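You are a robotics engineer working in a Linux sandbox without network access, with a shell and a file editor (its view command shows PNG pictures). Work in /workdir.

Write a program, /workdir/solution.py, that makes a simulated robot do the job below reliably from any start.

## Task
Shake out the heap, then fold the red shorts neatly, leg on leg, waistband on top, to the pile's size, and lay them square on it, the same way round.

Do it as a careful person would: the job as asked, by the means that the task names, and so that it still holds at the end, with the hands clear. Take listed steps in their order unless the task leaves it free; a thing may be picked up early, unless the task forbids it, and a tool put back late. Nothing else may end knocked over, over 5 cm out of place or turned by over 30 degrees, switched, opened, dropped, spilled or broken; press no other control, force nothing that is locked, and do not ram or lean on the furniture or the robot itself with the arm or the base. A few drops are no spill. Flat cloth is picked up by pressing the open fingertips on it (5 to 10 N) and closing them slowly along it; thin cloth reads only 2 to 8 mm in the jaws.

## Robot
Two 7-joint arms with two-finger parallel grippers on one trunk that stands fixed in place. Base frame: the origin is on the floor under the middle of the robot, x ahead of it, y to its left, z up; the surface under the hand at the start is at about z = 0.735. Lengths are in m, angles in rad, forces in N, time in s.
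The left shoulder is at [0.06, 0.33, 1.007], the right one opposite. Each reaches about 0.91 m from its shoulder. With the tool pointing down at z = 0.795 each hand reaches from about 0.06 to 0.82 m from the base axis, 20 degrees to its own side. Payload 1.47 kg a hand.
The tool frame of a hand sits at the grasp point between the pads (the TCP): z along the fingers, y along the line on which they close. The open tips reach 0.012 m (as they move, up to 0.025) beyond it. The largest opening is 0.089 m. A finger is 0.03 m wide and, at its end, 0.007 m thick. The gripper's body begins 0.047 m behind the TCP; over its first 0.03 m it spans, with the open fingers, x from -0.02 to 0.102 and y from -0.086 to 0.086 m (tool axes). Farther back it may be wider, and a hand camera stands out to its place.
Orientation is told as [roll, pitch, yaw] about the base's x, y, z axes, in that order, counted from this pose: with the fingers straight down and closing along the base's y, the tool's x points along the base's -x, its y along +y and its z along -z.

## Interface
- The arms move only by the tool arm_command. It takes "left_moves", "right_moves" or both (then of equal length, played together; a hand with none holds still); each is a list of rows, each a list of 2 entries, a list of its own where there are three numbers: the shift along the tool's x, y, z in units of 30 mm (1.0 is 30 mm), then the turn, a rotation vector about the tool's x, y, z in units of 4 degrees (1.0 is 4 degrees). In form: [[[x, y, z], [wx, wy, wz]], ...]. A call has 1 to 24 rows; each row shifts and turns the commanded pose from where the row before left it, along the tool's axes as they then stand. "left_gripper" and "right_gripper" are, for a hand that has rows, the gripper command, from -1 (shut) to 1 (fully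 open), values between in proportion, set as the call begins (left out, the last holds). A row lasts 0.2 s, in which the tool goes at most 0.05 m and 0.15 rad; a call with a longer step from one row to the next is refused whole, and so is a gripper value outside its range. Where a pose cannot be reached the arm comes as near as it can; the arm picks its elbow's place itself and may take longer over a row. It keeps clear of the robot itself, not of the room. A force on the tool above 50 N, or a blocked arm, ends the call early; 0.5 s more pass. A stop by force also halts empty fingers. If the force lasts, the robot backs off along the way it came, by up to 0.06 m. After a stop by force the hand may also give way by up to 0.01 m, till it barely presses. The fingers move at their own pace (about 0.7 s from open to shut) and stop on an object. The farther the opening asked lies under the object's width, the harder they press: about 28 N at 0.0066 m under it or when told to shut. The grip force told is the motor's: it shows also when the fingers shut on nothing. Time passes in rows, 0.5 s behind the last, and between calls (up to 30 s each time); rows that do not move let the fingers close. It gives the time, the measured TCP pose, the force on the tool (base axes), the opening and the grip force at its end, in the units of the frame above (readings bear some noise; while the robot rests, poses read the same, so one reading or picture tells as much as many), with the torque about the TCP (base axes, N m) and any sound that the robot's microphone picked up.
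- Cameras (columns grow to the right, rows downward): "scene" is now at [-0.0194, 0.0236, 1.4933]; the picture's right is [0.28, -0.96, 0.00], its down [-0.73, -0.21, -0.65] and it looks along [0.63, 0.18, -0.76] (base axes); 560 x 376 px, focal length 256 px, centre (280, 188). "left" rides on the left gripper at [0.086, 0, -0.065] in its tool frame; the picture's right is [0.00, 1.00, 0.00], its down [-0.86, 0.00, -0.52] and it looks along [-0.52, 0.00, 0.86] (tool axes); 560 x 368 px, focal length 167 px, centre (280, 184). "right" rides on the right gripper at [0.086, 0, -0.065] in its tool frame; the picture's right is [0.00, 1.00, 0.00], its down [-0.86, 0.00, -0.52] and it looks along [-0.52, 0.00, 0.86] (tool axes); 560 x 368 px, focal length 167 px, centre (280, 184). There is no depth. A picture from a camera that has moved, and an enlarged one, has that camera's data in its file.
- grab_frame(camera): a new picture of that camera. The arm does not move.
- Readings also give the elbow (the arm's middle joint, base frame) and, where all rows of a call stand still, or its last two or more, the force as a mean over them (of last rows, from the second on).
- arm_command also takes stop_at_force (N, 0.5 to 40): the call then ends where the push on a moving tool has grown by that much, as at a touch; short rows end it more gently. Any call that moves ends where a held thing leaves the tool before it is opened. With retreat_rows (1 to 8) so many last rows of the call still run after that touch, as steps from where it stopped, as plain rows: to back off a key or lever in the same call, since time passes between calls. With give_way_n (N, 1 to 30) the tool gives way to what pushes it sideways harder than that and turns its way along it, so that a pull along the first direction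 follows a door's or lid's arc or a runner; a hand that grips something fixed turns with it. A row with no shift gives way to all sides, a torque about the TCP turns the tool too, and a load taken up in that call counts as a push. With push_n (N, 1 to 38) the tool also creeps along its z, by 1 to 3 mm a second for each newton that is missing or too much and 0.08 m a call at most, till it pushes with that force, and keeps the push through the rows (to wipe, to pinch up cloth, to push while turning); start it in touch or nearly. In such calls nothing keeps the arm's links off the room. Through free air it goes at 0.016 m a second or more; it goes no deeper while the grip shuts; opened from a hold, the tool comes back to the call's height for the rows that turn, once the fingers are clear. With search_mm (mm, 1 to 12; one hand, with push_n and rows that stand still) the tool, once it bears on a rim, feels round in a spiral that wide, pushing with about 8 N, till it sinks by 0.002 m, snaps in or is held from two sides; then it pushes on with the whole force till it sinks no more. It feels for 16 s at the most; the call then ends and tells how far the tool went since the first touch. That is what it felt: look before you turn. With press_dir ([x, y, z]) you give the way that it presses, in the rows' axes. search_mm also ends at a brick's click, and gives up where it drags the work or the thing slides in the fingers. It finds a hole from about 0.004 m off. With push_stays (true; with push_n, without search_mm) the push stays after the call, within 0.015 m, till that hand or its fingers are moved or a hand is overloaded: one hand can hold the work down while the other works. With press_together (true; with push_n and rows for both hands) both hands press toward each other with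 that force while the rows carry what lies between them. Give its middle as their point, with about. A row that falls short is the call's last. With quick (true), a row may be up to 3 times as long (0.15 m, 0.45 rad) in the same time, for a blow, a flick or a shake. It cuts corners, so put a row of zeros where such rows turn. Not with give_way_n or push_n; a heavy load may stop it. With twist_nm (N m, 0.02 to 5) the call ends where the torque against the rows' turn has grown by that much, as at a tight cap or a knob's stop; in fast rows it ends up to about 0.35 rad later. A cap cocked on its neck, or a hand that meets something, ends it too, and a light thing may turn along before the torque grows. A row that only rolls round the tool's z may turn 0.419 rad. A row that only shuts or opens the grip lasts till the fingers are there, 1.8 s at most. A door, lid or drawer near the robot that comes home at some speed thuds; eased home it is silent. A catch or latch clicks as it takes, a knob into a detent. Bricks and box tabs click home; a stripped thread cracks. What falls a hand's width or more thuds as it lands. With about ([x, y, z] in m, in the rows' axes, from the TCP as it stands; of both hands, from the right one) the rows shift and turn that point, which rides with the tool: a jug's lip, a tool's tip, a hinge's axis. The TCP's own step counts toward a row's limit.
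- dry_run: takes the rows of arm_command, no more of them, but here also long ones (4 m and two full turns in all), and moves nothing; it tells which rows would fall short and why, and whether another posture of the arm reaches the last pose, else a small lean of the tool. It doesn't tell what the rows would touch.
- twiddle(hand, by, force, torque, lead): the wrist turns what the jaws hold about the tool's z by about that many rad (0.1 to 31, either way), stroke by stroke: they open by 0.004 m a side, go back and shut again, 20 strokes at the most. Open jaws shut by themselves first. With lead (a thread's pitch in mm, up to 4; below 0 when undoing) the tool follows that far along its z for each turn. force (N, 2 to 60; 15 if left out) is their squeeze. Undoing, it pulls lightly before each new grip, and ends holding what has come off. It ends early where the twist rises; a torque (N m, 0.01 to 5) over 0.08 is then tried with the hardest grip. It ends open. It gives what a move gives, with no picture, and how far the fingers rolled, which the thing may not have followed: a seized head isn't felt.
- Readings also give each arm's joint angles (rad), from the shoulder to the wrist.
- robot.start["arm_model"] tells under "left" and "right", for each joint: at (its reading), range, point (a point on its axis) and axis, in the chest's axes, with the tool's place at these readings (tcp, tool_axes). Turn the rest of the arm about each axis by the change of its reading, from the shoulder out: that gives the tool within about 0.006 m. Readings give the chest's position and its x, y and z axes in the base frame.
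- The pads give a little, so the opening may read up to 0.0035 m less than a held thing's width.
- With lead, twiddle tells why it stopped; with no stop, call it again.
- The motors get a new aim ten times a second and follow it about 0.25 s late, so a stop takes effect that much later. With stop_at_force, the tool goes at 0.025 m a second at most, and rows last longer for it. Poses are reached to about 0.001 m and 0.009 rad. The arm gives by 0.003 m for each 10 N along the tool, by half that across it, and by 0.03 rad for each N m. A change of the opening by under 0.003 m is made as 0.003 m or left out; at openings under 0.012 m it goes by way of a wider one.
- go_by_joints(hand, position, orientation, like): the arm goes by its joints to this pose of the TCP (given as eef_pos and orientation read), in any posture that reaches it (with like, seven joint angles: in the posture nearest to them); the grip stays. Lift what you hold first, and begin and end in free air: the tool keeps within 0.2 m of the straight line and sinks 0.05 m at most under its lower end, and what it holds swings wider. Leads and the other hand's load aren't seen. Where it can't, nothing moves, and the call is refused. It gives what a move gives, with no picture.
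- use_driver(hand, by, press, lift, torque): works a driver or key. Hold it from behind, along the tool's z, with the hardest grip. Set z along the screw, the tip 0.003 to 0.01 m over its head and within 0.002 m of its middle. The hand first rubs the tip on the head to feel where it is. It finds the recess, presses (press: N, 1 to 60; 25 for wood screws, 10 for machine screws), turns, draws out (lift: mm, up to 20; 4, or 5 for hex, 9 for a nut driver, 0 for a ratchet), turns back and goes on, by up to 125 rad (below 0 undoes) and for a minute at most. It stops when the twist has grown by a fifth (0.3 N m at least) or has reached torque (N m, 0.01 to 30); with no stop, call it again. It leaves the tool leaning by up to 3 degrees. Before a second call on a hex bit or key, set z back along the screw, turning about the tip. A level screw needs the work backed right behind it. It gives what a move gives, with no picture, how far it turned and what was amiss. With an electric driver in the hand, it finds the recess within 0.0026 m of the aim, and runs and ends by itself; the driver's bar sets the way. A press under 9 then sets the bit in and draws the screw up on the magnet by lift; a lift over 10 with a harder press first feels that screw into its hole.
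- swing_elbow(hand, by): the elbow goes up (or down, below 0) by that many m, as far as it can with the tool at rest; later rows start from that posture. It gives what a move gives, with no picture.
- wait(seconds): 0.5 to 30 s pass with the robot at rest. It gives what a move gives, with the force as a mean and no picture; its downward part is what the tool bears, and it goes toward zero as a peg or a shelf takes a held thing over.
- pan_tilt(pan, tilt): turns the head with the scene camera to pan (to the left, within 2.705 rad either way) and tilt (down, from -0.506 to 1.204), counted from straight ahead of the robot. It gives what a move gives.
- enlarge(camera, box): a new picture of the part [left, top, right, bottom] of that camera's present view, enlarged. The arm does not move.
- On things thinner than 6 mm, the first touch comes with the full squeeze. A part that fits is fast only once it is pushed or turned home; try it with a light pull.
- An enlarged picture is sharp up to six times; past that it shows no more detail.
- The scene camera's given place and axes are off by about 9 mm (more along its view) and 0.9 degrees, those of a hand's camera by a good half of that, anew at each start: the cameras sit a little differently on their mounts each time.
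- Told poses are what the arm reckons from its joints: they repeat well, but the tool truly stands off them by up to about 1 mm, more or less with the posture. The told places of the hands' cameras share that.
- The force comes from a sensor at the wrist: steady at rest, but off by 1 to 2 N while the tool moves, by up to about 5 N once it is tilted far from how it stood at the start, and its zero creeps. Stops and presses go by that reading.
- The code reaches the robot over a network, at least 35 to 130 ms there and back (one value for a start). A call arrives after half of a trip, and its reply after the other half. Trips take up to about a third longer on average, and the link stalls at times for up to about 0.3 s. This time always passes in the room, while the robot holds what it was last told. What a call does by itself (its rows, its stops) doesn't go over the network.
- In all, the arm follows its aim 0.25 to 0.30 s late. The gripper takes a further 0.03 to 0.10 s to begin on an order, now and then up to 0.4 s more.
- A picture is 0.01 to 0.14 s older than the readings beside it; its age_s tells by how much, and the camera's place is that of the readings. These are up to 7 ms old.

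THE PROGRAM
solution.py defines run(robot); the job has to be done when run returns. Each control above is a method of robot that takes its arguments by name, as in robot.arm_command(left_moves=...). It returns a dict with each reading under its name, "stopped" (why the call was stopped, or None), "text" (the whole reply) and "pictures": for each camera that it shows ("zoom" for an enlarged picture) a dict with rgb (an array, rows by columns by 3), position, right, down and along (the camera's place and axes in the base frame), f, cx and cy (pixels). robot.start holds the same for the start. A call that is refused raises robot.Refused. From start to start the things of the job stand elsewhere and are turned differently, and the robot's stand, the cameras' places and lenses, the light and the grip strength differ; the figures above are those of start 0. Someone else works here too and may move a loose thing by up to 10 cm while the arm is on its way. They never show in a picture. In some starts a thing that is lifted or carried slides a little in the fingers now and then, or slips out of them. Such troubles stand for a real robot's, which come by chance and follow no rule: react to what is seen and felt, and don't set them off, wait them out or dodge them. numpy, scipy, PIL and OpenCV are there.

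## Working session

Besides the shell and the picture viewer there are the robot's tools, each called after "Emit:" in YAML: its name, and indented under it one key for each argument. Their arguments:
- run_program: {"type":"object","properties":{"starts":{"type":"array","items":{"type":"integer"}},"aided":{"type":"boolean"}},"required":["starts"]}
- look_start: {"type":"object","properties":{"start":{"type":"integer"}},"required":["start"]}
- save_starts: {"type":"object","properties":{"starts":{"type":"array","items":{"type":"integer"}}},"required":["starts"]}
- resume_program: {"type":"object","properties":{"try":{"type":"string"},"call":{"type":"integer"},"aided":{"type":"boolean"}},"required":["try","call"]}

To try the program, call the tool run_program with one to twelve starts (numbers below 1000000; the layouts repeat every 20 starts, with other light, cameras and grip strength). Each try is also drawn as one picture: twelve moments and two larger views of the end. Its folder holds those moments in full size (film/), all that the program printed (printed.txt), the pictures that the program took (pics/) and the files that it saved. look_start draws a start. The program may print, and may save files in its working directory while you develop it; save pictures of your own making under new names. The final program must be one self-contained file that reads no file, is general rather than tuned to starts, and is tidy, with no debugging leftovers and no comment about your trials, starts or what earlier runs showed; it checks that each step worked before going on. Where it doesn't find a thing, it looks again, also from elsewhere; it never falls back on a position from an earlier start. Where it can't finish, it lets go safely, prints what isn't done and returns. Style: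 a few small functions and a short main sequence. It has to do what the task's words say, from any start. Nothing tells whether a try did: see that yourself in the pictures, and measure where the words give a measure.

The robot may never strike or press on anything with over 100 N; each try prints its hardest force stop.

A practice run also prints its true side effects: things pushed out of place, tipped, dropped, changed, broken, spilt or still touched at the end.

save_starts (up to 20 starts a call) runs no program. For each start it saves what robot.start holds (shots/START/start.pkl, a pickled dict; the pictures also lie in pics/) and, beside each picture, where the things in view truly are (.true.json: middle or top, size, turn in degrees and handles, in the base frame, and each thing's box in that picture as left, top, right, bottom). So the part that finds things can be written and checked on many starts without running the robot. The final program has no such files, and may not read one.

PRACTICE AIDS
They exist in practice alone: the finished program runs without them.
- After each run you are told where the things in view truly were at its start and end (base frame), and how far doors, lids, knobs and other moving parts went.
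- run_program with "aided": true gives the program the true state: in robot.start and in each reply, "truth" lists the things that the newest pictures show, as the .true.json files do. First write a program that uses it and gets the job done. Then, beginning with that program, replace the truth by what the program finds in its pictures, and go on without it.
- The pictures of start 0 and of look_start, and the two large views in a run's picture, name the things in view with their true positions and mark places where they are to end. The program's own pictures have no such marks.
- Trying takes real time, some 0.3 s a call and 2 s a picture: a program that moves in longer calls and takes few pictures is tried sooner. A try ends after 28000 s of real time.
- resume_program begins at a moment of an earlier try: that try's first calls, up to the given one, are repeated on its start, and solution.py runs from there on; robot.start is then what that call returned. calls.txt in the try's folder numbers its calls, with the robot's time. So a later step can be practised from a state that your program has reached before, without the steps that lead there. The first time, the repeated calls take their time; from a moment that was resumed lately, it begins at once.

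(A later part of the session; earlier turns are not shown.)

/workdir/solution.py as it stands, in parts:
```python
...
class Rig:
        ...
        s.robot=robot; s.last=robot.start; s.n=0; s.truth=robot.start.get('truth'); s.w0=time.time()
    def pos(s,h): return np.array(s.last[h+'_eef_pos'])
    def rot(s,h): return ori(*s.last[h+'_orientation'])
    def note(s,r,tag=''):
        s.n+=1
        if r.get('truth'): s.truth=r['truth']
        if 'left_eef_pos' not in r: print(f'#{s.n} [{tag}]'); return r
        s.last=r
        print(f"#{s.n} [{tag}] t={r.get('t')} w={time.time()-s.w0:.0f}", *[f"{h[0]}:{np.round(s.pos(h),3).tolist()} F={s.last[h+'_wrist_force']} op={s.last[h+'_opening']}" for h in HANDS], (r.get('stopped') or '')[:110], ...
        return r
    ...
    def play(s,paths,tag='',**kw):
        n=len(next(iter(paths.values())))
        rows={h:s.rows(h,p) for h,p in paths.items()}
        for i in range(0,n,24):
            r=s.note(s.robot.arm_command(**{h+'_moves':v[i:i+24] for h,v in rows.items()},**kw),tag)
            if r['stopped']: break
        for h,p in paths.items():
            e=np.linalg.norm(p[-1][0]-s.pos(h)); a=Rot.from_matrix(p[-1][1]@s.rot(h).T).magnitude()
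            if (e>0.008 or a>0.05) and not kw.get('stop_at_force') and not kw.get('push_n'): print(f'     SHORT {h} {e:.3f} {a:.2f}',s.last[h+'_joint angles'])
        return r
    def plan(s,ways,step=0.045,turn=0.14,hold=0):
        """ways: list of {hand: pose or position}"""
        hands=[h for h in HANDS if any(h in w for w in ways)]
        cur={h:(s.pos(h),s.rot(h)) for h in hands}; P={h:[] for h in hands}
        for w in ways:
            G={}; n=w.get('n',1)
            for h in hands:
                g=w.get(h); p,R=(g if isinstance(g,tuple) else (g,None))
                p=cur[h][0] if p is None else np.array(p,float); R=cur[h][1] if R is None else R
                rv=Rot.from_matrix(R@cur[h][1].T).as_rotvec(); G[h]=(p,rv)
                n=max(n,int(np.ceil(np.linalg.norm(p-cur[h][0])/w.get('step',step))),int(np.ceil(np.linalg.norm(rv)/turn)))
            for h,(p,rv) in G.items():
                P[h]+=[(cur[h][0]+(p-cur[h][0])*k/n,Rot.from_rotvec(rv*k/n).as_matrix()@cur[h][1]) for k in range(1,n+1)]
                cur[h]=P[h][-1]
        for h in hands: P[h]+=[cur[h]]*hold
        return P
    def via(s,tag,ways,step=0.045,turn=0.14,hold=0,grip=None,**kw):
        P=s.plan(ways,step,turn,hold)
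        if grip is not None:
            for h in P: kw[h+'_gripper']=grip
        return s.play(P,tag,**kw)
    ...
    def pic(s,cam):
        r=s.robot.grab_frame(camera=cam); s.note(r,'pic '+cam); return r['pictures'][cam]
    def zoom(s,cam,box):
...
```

```bash
cd /workdir && cat > core.py <<'E'
"""Shake out the red shorts, fold them leg on leg and crosswise, and lay them on their pile."""
import itertools

import cv2
import numpy as np
from scipy.optimize import least_squares
from scipy.spatial.transform import Rotation

HANDS = ("left", "right")
SIDE = {"left": 1, "right": -1}
SHOULDER = {hand: np.array([0.06, 0.33 * SIDE[hand], 1.007]) for hand in HANDS}
TABLE, PILE_TOP = 0.735, 0.767
LENGTH, HALF_WAIST, HALF_HEM = 0.465, 0.19, 0.30
OPEN, SHUT = 0.3, -1.0


class Setback(Exception):
    """A step did not work out."""


def require(condition, otherwise):
    if not condition:
        raise Setback(otherwise)


def heading(angle):
    return np.array([np.cos(angle), np.sin(angle)])


def bearing(vector):
    return np.arctan2(vector[1], vector[0])


def wrap(angle, middle=0.0):
    return (angle - middle + np.pi) % (2 * np.pi) - np.pi + middle


# Arms. A pose is [x, y, z, yaw, lean along x, lean along y]; at yaw 0 the hand's camera is on the far side.

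def attitude(pose):
    return Rotation.from_rotvec([pose[5], -pose[4], 0]) * Rotation.from_euler("xz", [np.pi, pose[3]])


def overreach(hand, poses, longest=0.61):
    """How far the wrist would lie outside the shell round the shoulder that it can reach."""
    tilt = np.linalg.norm(poses[:, 4:], axis=1, keepdims=True)
    axis = np.hstack([poses[:, 4:] * np.sinc(tilt / np.pi), -np.cos(tilt)])
    wrist = poses[:, :3] - 0.247 * axis - SHOULDER[hand]
    along = (wrist * axis).sum(1)
    span = np.hypot(along, np.linalg.norm(np.cross(wrist, axis), axis=1) - 0.076)
    return np.maximum(span - longest, 0.28 - span).clip(0)


LEANS = np.array([[0, 0, 0, 0, a, b] for a in np.arange(-60, 61) for b in np.arange(-60, 61)]) * 0.03


def within_reach(hand, pose):
    """The pose, leaned by as little as brings it within reach."""
    if overreach(hand, pose[None], 0.63)[0] == 0 and pose[2] < TABLE + 0.16:
        return pose
    poses = pose + LEANS
    return poses[np.argmin(np.linalg.norm(LEANS, axis=1) + 60 * overreach(hand, poses))]


def pinch_pose(hand, spot, yaw, slack, z):
    """A pose with both fingertips level at spot, turned from yaw by at most slack."""
    turn, tilt = (a.ravel() for a in np.meshgrid(np.linspace(-slack, slack, 21), np.arange(-0.45, 0.86, 0.05)))
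    poses = np.array([[*spot, z, yaw + a, *(b * heading(yaw + a))] for a, b in zip(turn, tilt)])
    miss = overreach(hand, poses, 0.628) + (abs(poses[:, 3] - bearing(spot - SHOULDER[hand][:2])) > 2.6)
    best = np.argmin(abs(turn) + 0.8 * abs(tilt) + 100 * miss)
    require(miss[best] < 0.008, "the cloth lies out of reach")
    return poses[best]


class Arms:
    def __init__(self, robot):
        self.robot, self.now, self.holding = robot, robot.start, set()

    def place(self, hand):
        return np.array(self.now[hand + "_eef_pos"])

    def axes(self, hand):
        return Rotation.from_euler("xyz", self.now[hand + "_orientation"]) * Rotation.from_euler("y", np.pi)

    def pose(self, hand):
        place, finger = self.place(hand), self.axes(hand).apply([0, 0, 1])
        lean = np.arccos(np.clip(-finger[2], -1, 1)) * heading(bearing(finger))
        yaw = bearing((Rotation.from_rotvec([-lean[1], lean[0], 0]) * self.axes(hand)).apply([1, 0, 0]))
        wound = bearing(place - SHOULDER[hand]) + SIDE[hand] * self.now[hand + "_joint angles"][6]
        return np.array([*place, wrap(yaw, wound), *lean])

    def raised(self, hand, by):
        return self.pose(hand) + [0, 0, by, 0, 0, 0]

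    def width(self):
        return np.linalg.norm(self.place("left") - self.place("right"))

    def send(self, rows, grip=None, **options):
        """One call with these rows for each hand; notes any cloth that has left the fingers."""
        for hand in rows:
            options[hand + "_moves"] = rows[hand]
            if grip is not None:
                options[hand + "_gripper"] = float(grip)
        self.now = self.robot.arm_command(**options)
        lost = {hand for hand in self.holding if self.now[hand + "_opening"] < 0.001}
        self.holding -= lost
        require(not lost, "the cloth slipped from the fingers")

    def stay(self, hands, rows=1, **options):
        self.send({hand: [[[0, 0, 0], [0, 0, 0]]] * rows for hand in hands}, **options)

    def trace(self, ways, step):
        """Poses for each hand, one a row, along straight lines through the waypoints."""
        hands = list(ways[0])
        goal = np.array([self.pose(hand) for hand in hands])
        path = [goal]
        for way in ways:
            start, goal = goal, np.array([way[hand] for hand in hands], float)
            for coarse in between(start, goal, step, 0.12):
                leaned = np.array([within_reach(hand, pose) for hand, pose in zip(hands, coarse)])
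                path += between(path[-1], leaned, 0.048, 0.145)
        return {hand: [poses[i] for poses in path[1:]] for i, hand in enumerate(hands)}

    def rows(self, hand, poses):
        place, axes, rows = self.place(hand), self.axes(hand), []
        for pose in poses:
            shift, turn = axes.inv().apply(pose[:3] - place), (axes.inv() * attitude(pose)).as_rotvec()
            shift *= min(1, 0.0495 / max(np.linalg.norm(shift), 1e-9))
            turn *= min(1, 0.149 / max(np.linalg.norm(turn), 1e-9))
            rows.append([(shift / 0.03).tolist(), (turn / np.radians(4)).tolist()])
            place, axes = place + axes.apply(shift), axes * Rotation.from_rotvec(turn)
        return rows

    def move(self, *ways, step=0.045, **options):
        """Go through the waypoints, each {hand: pose}, and make sure of having arrived."""
        path = self.trace(ways, step)
        for first in range(0, len(next(iter(path.values()))), 24):
            part = {hand: poses[first:first + 24] for hand, poses in path.items()}
            self.send({hand: self.rows(hand, poses) for hand, poses in part.items()}, **options)
            if "stop_at_force" in options and self.now["stopped"]:
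                return
            require(all(np.linalg.norm(self.place(hand) - poses[-1][:3]) < 0.03 for hand, poses in part.items()),
                    "an arm did not get through")

    def shake(self, by):
        rows = {}
        for hand in self.holding:
            shift, rest = self.axes(hand).inv().apply(by) / 0.03, [0, 0, 0]
            rows[hand] = [[shift.tolist(), rest], [rest, rest], [(-shift).tolist(), rest], [rest, rest]] * 2
        self.send(rows, quick=True)

    def pinch(self, spots, opening=OPEN, floor=TABLE):
        """Press the open fingertips on the cloth and close them along it; spots: {hand: (place, yaw, slack)}."""
        poses = {hand: pinch_pose(hand, *spot, floor + 0.024) for hand, spot in spots.items()}
        above = {hand: pose + [0, 0, 0.11, 0, 0, 0] for hand, pose in poses.items()}
        near = {hand: pose - [*attitude(pose).apply([0, 0, 0.018]), 0, 0, 0] for hand, pose in poses.items()}
        self.move({hand: self.raised(hand, max(0, floor + 0.13 - self.place(hand)[2])) for hand in poses},
                  above, near, grip=opening)
        for _ in range(3):
            self.stay(poses, 5, push_n=7)
            if all(self.now[hand + "_wrist_force"][2] > 3.5 for hand in poses):
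                break
        for grip in ((opening + SHUT) / 2, SHUT):
            self.stay(poses, grip=grip, push_n=7)
        self.holding |= {hand for hand in poses if self.now[hand + "_opening"] > 0.001}
        require(self.holding >= set(poses), "the fingers missed the cloth")

    def let_go(self, hands, opening=OPEN):
        self.holding -= set(hands)
        self.stay(hands, grip=opening)

    def park(self, hands=HANDS):
        """Take empty hands up and out of the head camera's view."""
        self.move({hand: self.raised(hand, max(0, 0.9 - self.place(hand)[2])) for hand in hands},
                  {hand: [0.33, 0.6 * SIDE[hand], 1.02, 0, 0, 0] for hand in hands}, grip=OPEN)


def between(start, goal, step, turn):
    """Even steps from start to goal, for several poses at once."""
    change = goal - start
    turning = abs(change[:, 3]) + np.linalg.norm(change[:, 4:], axis=1)
    count = int(np.ceil(max(np.linalg.norm(change[:, :3], axis=1).max() / step, turning.max() / turn) - 1e-6))
    return [start + change * (k + 1) / max(count, 1) for k in range(max(count, 1))]


# Pictures. Masks are maps of the table seen from straight above.

CELL = 0.0025
MAP_Y, MAP_X = np.meshgrid(0.9 - CELL * np.arange(720), 1.1 - CELL * np.arange(400))


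def project(camera, points):
    ray = np.asarray(points, float) - camera["position"]
    across = np.stack([ray @ camera["right"], ray @ camera["down"]], -1)
    return [camera["cx"], camera["cy"]] + camera["f"] * across / (ray @ camera["along"])[..., None]


def corrected(camera, error):
    turn = Rotation.from_rotvec(error[3:]).as_matrix()
    return dict(camera, position=camera["position"] + error[:3],
                **{axis: turn @ camera[axis] for axis in ("right", "down", "along")})


def from_above(camera, z):
    pixel = project(camera, np.dstack([MAP_X, MAP_Y, np.full_like(MAP_X, z)])).astype(np.float32) - 0.5
    return cv2.remap(cv2.GaussianBlur(camera["rgb"], (0, 0), 0.7), pixel, None, cv2.INTER_LINEAR).astype(np.float32)


def disc(radius):
    return cv2.getStructuringElement(cv2.MORPH_ELLIPSE, (2 * round(radius / CELL) + 1,) * 2)


def red(top):
    mask = ((top[..., 1] < 0.58 * top[..., 0]) & (top[..., 2] < 0.7 * top[..., 0]) & (top[..., 0] > 25)).astype(np.uint8)
    return cv2.morphologyEx(cv2.morphologyEx(mask, cv2.MORPH_CLOSE, disc(0.003)), cv2.MORPH_OPEN, disc(0.005))


def patches(mask, least):
    """The connected parts of at least that area, largest first."""
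    _, labels, stats, _ = cv2.connectedComponentsWithStats(mask)
    return [(labels == i).astype(np.uint8) for i in 1 + np.argsort(-stats[1:, 4]) if stats[i, 4] * CELL ** 2 >= least]


def points(mask):
    return np.column_stack([MAP_X[mask > 0], MAP_Y[mask > 0]])


def filled(polygon):
    cells = np.round(([0.9, 1.1] - np.asarray(polygon)[:, ::-1]) / CELL * 16).astype(np.int32)
    return cv2.fillPoly(np.zeros(MAP_X.shape, np.uint8), [cells], 1, shift=4)


def corner(mask, angle):
    """The mask's farthest tip in that direction, and the direction from it into the cloth."""
    cloth = points(mask)
    out = cloth @ heading(angle)
    tip = cloth[out > out.max() - 0.004].mean(0)
    return tip, bearing(cloth[np.linalg.norm(cloth - tip, axis=1) < 0.06].mean(0) - tip)


def table_outline(top):
    cloth = red(top) & (abs(MAP_Y) < 0.6)
    ring = cv2.dilate(cloth, disc(0.06)) > cv2.dilate(cloth, disc(0.025))
    smooth = cv2.GaussianBlur(top, (0, 0), 1.5) + 1
    colour = np.dstack([smooth[..., 1:] / smooth[..., :1], np.log(smooth[..., 0])])
    wood = (abs(colour - np.median(colour[ring], 0)) < [0.06, 0.11, 0.4]).all(-1).astype(np.uint8)
    tops = patches(cv2.morphologyEx(wood, cv2.MORPH_OPEN, disc(0.015)) | cloth, 0.1)
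    require(tops, "the table is not in view")
    return cv2.convexHull(points(tops[0]).astype(np.float32))[:, 0]


def finger_end(pixels, direction, depth):
    """How far the pixels reach in that direction, and where the middle of their end lies across it."""
    along, across = pixels @ direction, pixels @ [-direction[1], direction[0]]
    end = across[along > along.max() - depth]
    return np.array([along.max(), (end.min() + end.max()) / 2])


def fingertip_misfit(picture, place, axes):
    """A function of the camera's error: how far the shut fingertips are seen from where they are."""
    at, scale = project(picture, place), picture["f"] / np.linalg.norm(place - picture["position"])
    direction = heading(bearing(project(picture, place + axes.apply([0, 0, 0.01])) - at))
    rgb = cv2.GaussianBlur(picture["rgb"], (0, 0), 1.2).astype(float)
    dark = (rgb.max(-1) < 0.5 * np.percentile(rgb[..., 0], 70)) & (np.ptp(rgb, axis=-1) < 0.25 * rgb.max(-1) + 4)
    dark = cv2.morphologyEx(dark.astype(np.uint8), cv2.MORPH_OPEN, np.ones((7, 7)))
    count, labels, stats, middles = cv2.connectedComponentsWithStats(dark)
    large = [i for i in range(1, count) if stats[i, 4] > (0.02 * scale) ** 2]
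    if not large:
        return lambda error: np.zeros(2)
    finger = min(large, key=lambda i: np.linalg.norm(middles[i] - at + 0.015 * scale * direction))
    seen = finger_end(np.argwhere(labels == finger)[:, ::-1] + 0.5, direction, 0.018 * scale)
    tips = place + axes.apply(list(itertools.product((-0.015, 0.015), (-0.007, 0.007), (0.012, 0.022))))
    return lambda error: (finger_end(project(corrected(picture, error), tips), direction, 0.018 * scale) - seen) / scale


class Scene:
    """What the head camera tells about the table, the pile and the shorts."""

    def __init__(self, robot, arms):
        self.robot, self.error = robot, np.zeros(6)
        robot.pan_tilt(pan=0.1, tilt=0.9)
        self.camera = robot.grab_frame(camera="scene")["pictures"]["scene"]
        self.calibrate(arms)
        arms.park()
        self.survey()

    def zoom(self, low, high):
        box = np.clip([*low, *high], 0, self.camera["rgb"].shape[1::-1] * 2).astype(int).tolist()
        return corrected(self.robot.enlarge(camera="scene", box=box)["pictures"]["zoom"], self.error)

    def calibrate(self, arms):
        """Find how the camera sits on its mount by showing it the fingertips."""
        misfits = []
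        for left, right in (([0.45, 0.42, 0.91], [0.42, -0.02, 0.93]), ([0.62, 0.2, 0.93], [0.6, -0.2, 0.91]),
                            ([0.42, 0.1, 0.93], [0.42, -0.42, 0.91])):
            arms.move({"left": [*left, -1.1, 0.4, -0.8], "right": [*right, 1.1, 0.4, 0.8]}, grip=SHUT)
            for hand in HANDS:
                at = project(self.camera, arms.place(hand) + arms.axes(hand).apply([0, 0, 0.01]))
                misfits.append(fingertip_misfit(self.zoom(at - [47, 31], at + [47, 31]), arms.place(hand), arms.axes(hand)))
        self.error = least_squares(
            lambda error: np.concatenate([error[:3] / 0.006, error[3:] / 0.01] + [f(error) / 0.0015 for f in misfits]),
            np.zeros(6), loss="soft_l1").x

    def survey(self):
        """Find the table and, as the right one of the two red things on it, the pile."""
        top = from_above(corrected(self.robot.grab_frame(camera="scene")["pictures"]["scene"], self.error), TABLE)
        outline = table_outline(top)
        self.table, self.near, self.left = filled(outline), outline[:, 0].min(), outline[:, 1].max()
        things = patches(red(top) & self.table, 0.01)[:2]
        require(len(things) == 2, "the heap and the pile are not both in view")
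        self.pile = min(things, key=lambda thing: points(thing)[:, 1].mean())
        self.pile_left = points(self.pile)[:, 1].max()
        self.measure_pile()

    def view(self, low, high):
        pixels = project(self.camera, [[x, y, TABLE] for x in (low[0], high[0]) for y in (low[1], high[1])])
        return self.zoom(pixels.min(0), pixels.max(0))

    def measure_pile(self):
        """The middle of the pile's folded edge, and the direction from there to its waistband."""
        pile = points(self.pile)
        picture = self.view(pile.min(0) - 0.05, pile.max(0) + 0.05)
        found = patches(red(from_above(picture, TABLE + 0.005)) & red(from_above(picture, PILE_TOP)), 0.02)
        footprint = points(max(found, key=lambda part: (part & self.pile).sum()))
        self.pile_angle = np.radians((cv2.minAreaRect(footprint.astype(np.float32))[2] + 45) % 90 - 45 + 2.3)
        ahead, left = heading(self.pile_angle), heading(self.pile_angle + np.pi / 2)
        self.pile_corner = (footprint @ ahead).min() * ahead + (footprint @ left).max() * left

    def shorts(self, heights=(0.005,)):
        """The mask of the shorts, as far as they are red when taken to lie at each of these heights."""
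        picture = self.view([self.near - 0.02, self.pile_left - 0.1], [self.near + 0.62, self.left])
        mask = self.table & ~cv2.dilate(self.pile, disc(0.01))
        for height in heights:
            mask &= red(from_above(picture, TABLE + height))
        found = patches(mask, 0.005)
        require(found, "the shorts are not in view")
        return found[0]


# The job.

def grasp_heap(arms, scene):
    heap = scene.shorts((0.005, 0.04))
    depth = cv2.distanceTransform(heap, cv2.DIST_L2, 5)
    spot = points(depth > 0.9 * depth.max())
    spot = spot[np.argmin(np.linalg.norm(spot - spot.mean(0), axis=1))]
    pose = pinch_pose("left", spot, bearing(spot - SHOULDER["left"][:2]), 0.5, TABLE + 0.075)
    arms.move({"left": pose + [0, 0, 0.13, 0, 0, 0]}, {"left": pose}, grip=0.4)
    arms.stay(["left"], grip=SHUT)
    if arms.now["left_opening"] > 0.001:
        arms.holding.add("left")
    else:
        arms.pinch({"left": (spot, pose[3], 0.5)})


def drag_out(arms, scene):
    """Let the shorts hang from the left hand, shake them and draw them out along the table; gives their far tip."""
    x, end = max(scene.near + 0.17, 0.42), min(scene.left - 0.05, scene.pile_left + 0.72)
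    arms.move({"left": arms.raised("left", 0.15)}, {"left": [x, end - 0.64, 1.4, 0, 0.5, -0.6]})
    arms.shake([0, 0, -0.07])
    arms.move({"left": [x, end - 0.61, 1.36, 0, 0.4, -0.6]}, {"left": [x, end, TABLE + 0.06, 0, 0, -0.3]})
    return corner(scene.shorts(), -np.pi / 2)


def at_tip(tip, inward, yaw_near):
    """Where and how to pinch a tip of cloth."""
    return tip + 0.018 * heading(inward), wrap(2 * (inward + np.pi / 2), 2 * yaw_near) / 2, 1.0


def hang_by_far_corners(arms, scene):
    """The tip that trails is always a corner, and the tip that trails from a corner is an opposite one."""
    for lay in range(4):
        tip, inward = drag_out(arms, scene)
        if lay and np.linalg.norm(tip - arms.place("left")[:2]) > 0.56:
            return arms.pinch({"right": at_tip(tip, inward, 0)})
        arms.let_go(["left"])
        arms.pinch({"left": at_tip(tip, inward, 0)})
    raise Setback("the shorts stay tangled")


def abreast(x, y, z, width, yaws, lean=0.0, rise=0.0):
    """Both hands across the table, leaning toward each other; the left one higher by rise."""
    return {hand: [x, y + SIDE[hand] * width / 2, z + SIDE[hand] * rise / 2, yaws[hand], lean, -0.5 * SIDE[hand]]
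            for hand in HANDS}


def stretch(arms, x, y, z, yaws, rise=0.0):
    """Lift the shorts by both hands and draw the held edge taut; gives its width."""
    width = np.sqrt(max(arms.width() ** 2 - rise ** 2, 0.03)) - 0.015
    arms.move({hand: arms.raised(hand, 0.1) for hand in HANDS}, abreast(x, y, z, width, yaws, 0.7, rise))
    arms.move({hand: arms.pose(hand) + [0, 0.16 * SIDE[hand], 0, 0, 0, 0] for hand in HANDS}, stop_at_force=4)
    require(arms.now["stopped"], "the cloth does not come taut")
    return arms.place("left")[1] - arms.place("right")[1] - 0.015


def spread(arms, scene, y, depth):
    """Shake the shorts between both hands and lay them out toward the robot."""
    yaws, end = {hand: arms.pose(hand)[3] for hand in HANDS}, max(0.25, scene.near - 0.07)
    top = TABLE + depth + 0.03
    width = stretch(arms, end + 0.3, y, top, yaws)
    arms.move(abreast(end + depth + 0.03, y, top, width, yaws, 1.0))
    arms.shake([0, 0, 0.07])
    arms.move(abreast(end, y, TABLE + 0.06, width, yaws))
    return width


def hang_by_waist(arms, scene):
    """Held by both hem corners, the shorts show their waist corners as two tips side by side."""
    for _ in range(3):
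        width = spread(arms, scene, min(scene.pile_left + 0.34, scene.left - 0.33), 0.44)
        cloth = scene.shorts()
        tips = {hand: corner(cloth, 0.35 * SIDE[hand]) for hand in HANDS}
        if width > 0.58 and np.linalg.norm(tips["left"][0] - tips["right"][0]) > 0.16:
            arms.let_go(HANDS)
            return arms.pinch({hand: at_tip(*tips[hand], SIDE[hand] * np.pi / 2) for hand in HANDS})
        tip, inward = corner(cloth, 0)
        hand = min(HANDS, key=lambda hand: abs(arms.place(hand)[1] - tip[1]))
        arms.let_go([hand])
        arms.pinch({hand: at_tip(tip, inward, 0)})
    raise Setback("the waist corners do not show")


def lay_open(arms, scene):
    width = spread(arms, scene, min(max(scene.pile_left + 0.35, 0.2), scene.left - 0.33), LENGTH)
    require(0.28 < width < 0.42, "the hands do not hold the waistband")
    arms.let_go(["left"])
    arms.park(["left"])
    cloth = scene.shorts()
    require(cloth.sum() * CELL ** 2 > 0.13, "the shorts do not lie open")
    return cloth


def fold_legs(arms, scene, cloth):
    """Hang the shorts from a side seam, lay one leg down away from the robot and the other back onto it."""
    tip, _ = corner(cloth, -0.8)
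    along = bearing(tip - arms.place("right")[:2])
    arms.pinch({"left": (tip - 0.022 * heading(along) + 0.012 * heading(along + np.pi / 2), along, 0.6)})
    yaws, rise = {"left": np.pi / 2, "right": np.pi / 2}, HALF_HEM - HALF_WAIST
    x, y = max(scene.near + 0.03, 0.28), scene.pile_left + 0.275
    middle = (arms.place("left") + arms.place("right"))[:2] / 2
    half = (arms.width() / 2 - 0.02) * heading(0.8)
    arms.move({hand: arms.raised(hand, 0.05) for hand in HANDS},
              {hand: [*([x + 0.2, y] + SIDE[hand] * half), 1.0, 0.8, 0, -0.3 * SIDE[hand]] for hand in HANDS})
    width = stretch(arms, x + 0.1, y, TABLE + 0.58, yaws, rise)
    arms.move(abreast(x + 0.1, y, TABLE + 0.58, width, yaws, 0.5, rise))
    arms.shake([0, 0, 0.06])
    arms.move(abreast(x, y, TABLE + 0.56, width, yaws, 0.3, rise), abreast(x + 0.45, y, TABLE + 0.21, width, yaws, 0.3, rise))
    cloth = scene.shorts()
    hem, waist = corner(cloth, 2.4)[0], corner(cloth, -2.3)[0]
    require(0.42 < np.linalg.norm(hem - waist) < 0.53, "the lower leg does not lie flat")
    seam = heading(bearing(hem - waist))
    goal = {hand: np.array([*((hem + waist) / 2 + SIDE[hand] * seam * np.hypot(width, rise) / 2 + [0.02, 0]),
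                            TABLE + 0.04, np.pi / 2, 0.3, -0.3 * SIDE[hand]]) for hand in HANDS}
    arms.move({hand: pose + [0.03, 0, 0.04, 0, 0, 0] for hand, pose in goal.items()}, goal, step=0.03)
    arms.let_go(HANDS)
    arms.park()


def fold_onto_pile(arms, scene):
    """Pick the shorts up along the crosswise fold and draw them onto the pile, waistband on top."""
    cloth = points(scene.shorts((0.003, 0.02)))
    scene.measure_pile()
    stations = np.arange(cloth[:, 1].min() + 0.05, cloth[:, 1].min() + 0.3, 0.01)
    slope = np.polyfit(stations, [cloth[abs(cloth[:, 1] - s) < 0.004, 0].max() for s in stations], 1)[0]
    angle = -np.pi / 2 - np.arctan(slope)
    ahead, left = heading(angle), heading(angle + np.pi / 2)
    fold = np.percentile(cloth @ ahead, 99.5) - 0.268
    edge = cloth[abs(cloth @ ahead - fold) < 0.01] @ left
    ends = {"left": edge.max() - 0.018, "right": edge.min() + 0.018}
    arms.move({hand: [*(fold * ahead + ends[hand] * left + [0, 0.15 * SIDE[hand]]), 0.92, 0, 0, 0] for hand in HANDS})
    arms.pinch({hand: (fold * ahead + ends[hand] * left, angle + np.pi / 2, 0.1) for hand in HANDS}, floor=TABLE + 0.008)
    width = arms.width()

    def line(middle, z, direction, lean):
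        across = heading(direction + np.pi / 2)
        return {hand: [*(middle + SIDE[hand] * width / 2 * across), z, direction + np.pi / 2,
                       *(lean * heading(direction) - 0.3 * SIDE[hand] * across)] for hand in HANDS}

    start = (arms.place("left") + arms.place("right"))[:2] / 2
    final = scene.pile_angle
    goal = scene.pile_corner - (0.024 + width / 2) * heading(final + np.pi / 2) + 0.02 * heading(final)
    ways = [line(start, TABLE + 0.12, angle, 0)]
    over = goal + 0.25 * heading(final)
    for k in (0.25, 0.5, 0.75, 1):
        ways.append(line(start + (over - start) * k ** 2, min(TABLE + 0.12 + 0.5 * k, PILE_TOP + 0.29), angle + (final - angle) * min(1, 1.4 * k), 0.8 * k))
    arms.move(*ways, step=0.035)
    arms.stay(HANDS, 4)
    arms.move(line(goal + 0.03 * heading(final), PILE_TOP + 0.07, final, 0.6), line(goal, PILE_TOP + 0.035, final, 0.6), step=0.025)
    arms.let_go(HANDS, -0.3)
    arms.move(line(goal - 0.04 * heading(final), PILE_TOP + 0.09, final, 0.5))
    arms.park()
    scene.measure_pile()


def recover(arms, scene):
    """Put down whatever is still held in the middle of the free table and take the hands away."""
    if len(arms.holding) == 2:
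        arms.let_go(["right"])
    arms.park([hand for hand in HANDS if hand not in arms.holding])
    for hand in list(arms.holding):
        x, y = scene.near + 0.24, scene.pile_left + 0.2
        arms.move({hand: arms.raised(hand, max(0, 1.0 - arms.place(hand)[2]))}, {hand: [x, y + 0.05, 1.3, 0, 0, 0]},
                  {hand: [x, y, TABLE + 0.15, 0, 0, 0]})
        arms.let_go([hand])
        arms.park([hand])


def run(robot):
    arms = Arms(robot)
    scene = Scene(robot, arms)
    for _ in range(ATTEMPTS):
        try:
            grasp_heap(arms, scene)
            hang_by_far_corners(arms, scene)
            hang_by_waist(arms, scene)
            fold_legs(arms, scene, lay_open(arms, scene))
            fold_onto_pile(arms, scene)
            return
        except Setback as setback:
            print("Starting over:", setback)
            recover(arms, scene)


ATTEMPTS = 3
E
cat > dev.py <<'E'


# ---- development wrapper ----
import inspect as _inspect, pickle as _pickle, time as _time, traceback as _tb
_LOG = open('log.txt', 'w'); _T0 = _time.time(); _S = dict(n=0, k=0, truth=None, t=0)
def _log(*a):
    print(*a, file=_LOG, flush=True)
class _Over(Exception): pass
class _Proxy:
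    def __init__(s, robot): s._r = robot; s.start = robot.start; s.Refused = robot.Refused; _S['truth'] = robot.start.get('truth'); _S['now'] = robot.start
    def __getattr__(s, name):
        f = getattr(s._r, name)
        def call(**kw):
            tag = '/'.join(x.function for x in _inspect.stack(0)[1:7][::-1] if x.function not in ('run', '_run', 'send', '<module>', 'zoom', 'view', 'wrapped', '_shorts', '_pile') )[-48:]
            if _S['t'] > SIM_LIMIT: raise _Over()
            r = f(**kw); _S['n'] += 1
            if r.get('truth'): _S['truth'] = r['truth']
            if 'left_eef_pos' in r:
                _S['t'] = r['t'] - s.start['t']; _S['now'] = r
                a = Arms(s); a.now = r
                _log(f"#{_S['n']} [{tag}] t={r['t']} w={_time.time()-_T0:.0f}", *[f"{h[0]}:{np.round(a.pose(h),3).tolist()} F={r[h+'_wrist_force']} op={r[h+'_opening']}" for h in HANDS], (r.get('stopped') or '')[:150])
                _log('        q', np.round(r['left_joint angles'], 1).tolist(), np.round(r['right_joint angles'], 1).tolist())
            else: _log(f"#{_S['n']} [{tag}] {name}")
            if name == 'enlarge': _S['zoom'] = r['pictures']['zoom']
            return r
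        return call
def _keep(self, name, mask=None):
    _S['k'] += 1
    t = _S['truth'] or []
    for x in t:
        if 'football' in x['name']: _log('     truth', {k: v for k, v in x.items() if k in ('own_corners', 'neck', 'lies_open', 'top_z')})
    _log('     pile', [(x['centre'], x['yaw']) for x in t if 'folded' in x['name']])
    _pickle.dump(dict(cam=corrected(_S['zoom'], self.error), truth=t, mask=None if mask is None else np.packbits(mask), n=_S['n'],
                      now={k: v for k, v in _S['now'].items() if k not in ('pictures', 'truth', 'text')},
                      scene={k: (np.packbits(v) if k in ('table', 'pile') else v) for k, v in vars(self).items() if k not in ('robot', 'camera')}),
                 open(f"look{_S['k']:02d}_{name}.pkl", 'wb'))
_shorts0, _pile0 = Scene.shorts, Scene.measure_pile
def _shorts(self, *a, **k):
    m = None
    try:
        m = _shorts0(self, *a, **k); return m
    finally: _keep(self, _inspect.stack(0)[1].function, m)
def _pile(self, *a, **k):
    try: return _pile0(self, *a, **k)
    finally: _keep(self, 'pile')
Scene.shorts, Scene.measure_pile = _shorts, _pile
_init0 = Setback.__init__
def _init(self, *a): _log('!!! SETBACK', *a); _init0(self, *a)
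Setback.__init__ = _init
_run = run
def run(robot):
    try: _run(_Proxy(robot)); print('returned at', _S['t'])
    except _Over: print('time limit')
    except Exception: _log(_tb.format_exc()); print(_tb.format_exc()[-400:])
E
cat > build.sh <<'E'
#!/bin/bash
cd /workdir; (cat core.py; echo "SIM_LIMIT = ${1:-330}"; cat dev.py) > solution.py; python3 -m py_compile solution.py && echo built
E
chmod +x build.sh; ./build.sh
```

```text
built
```

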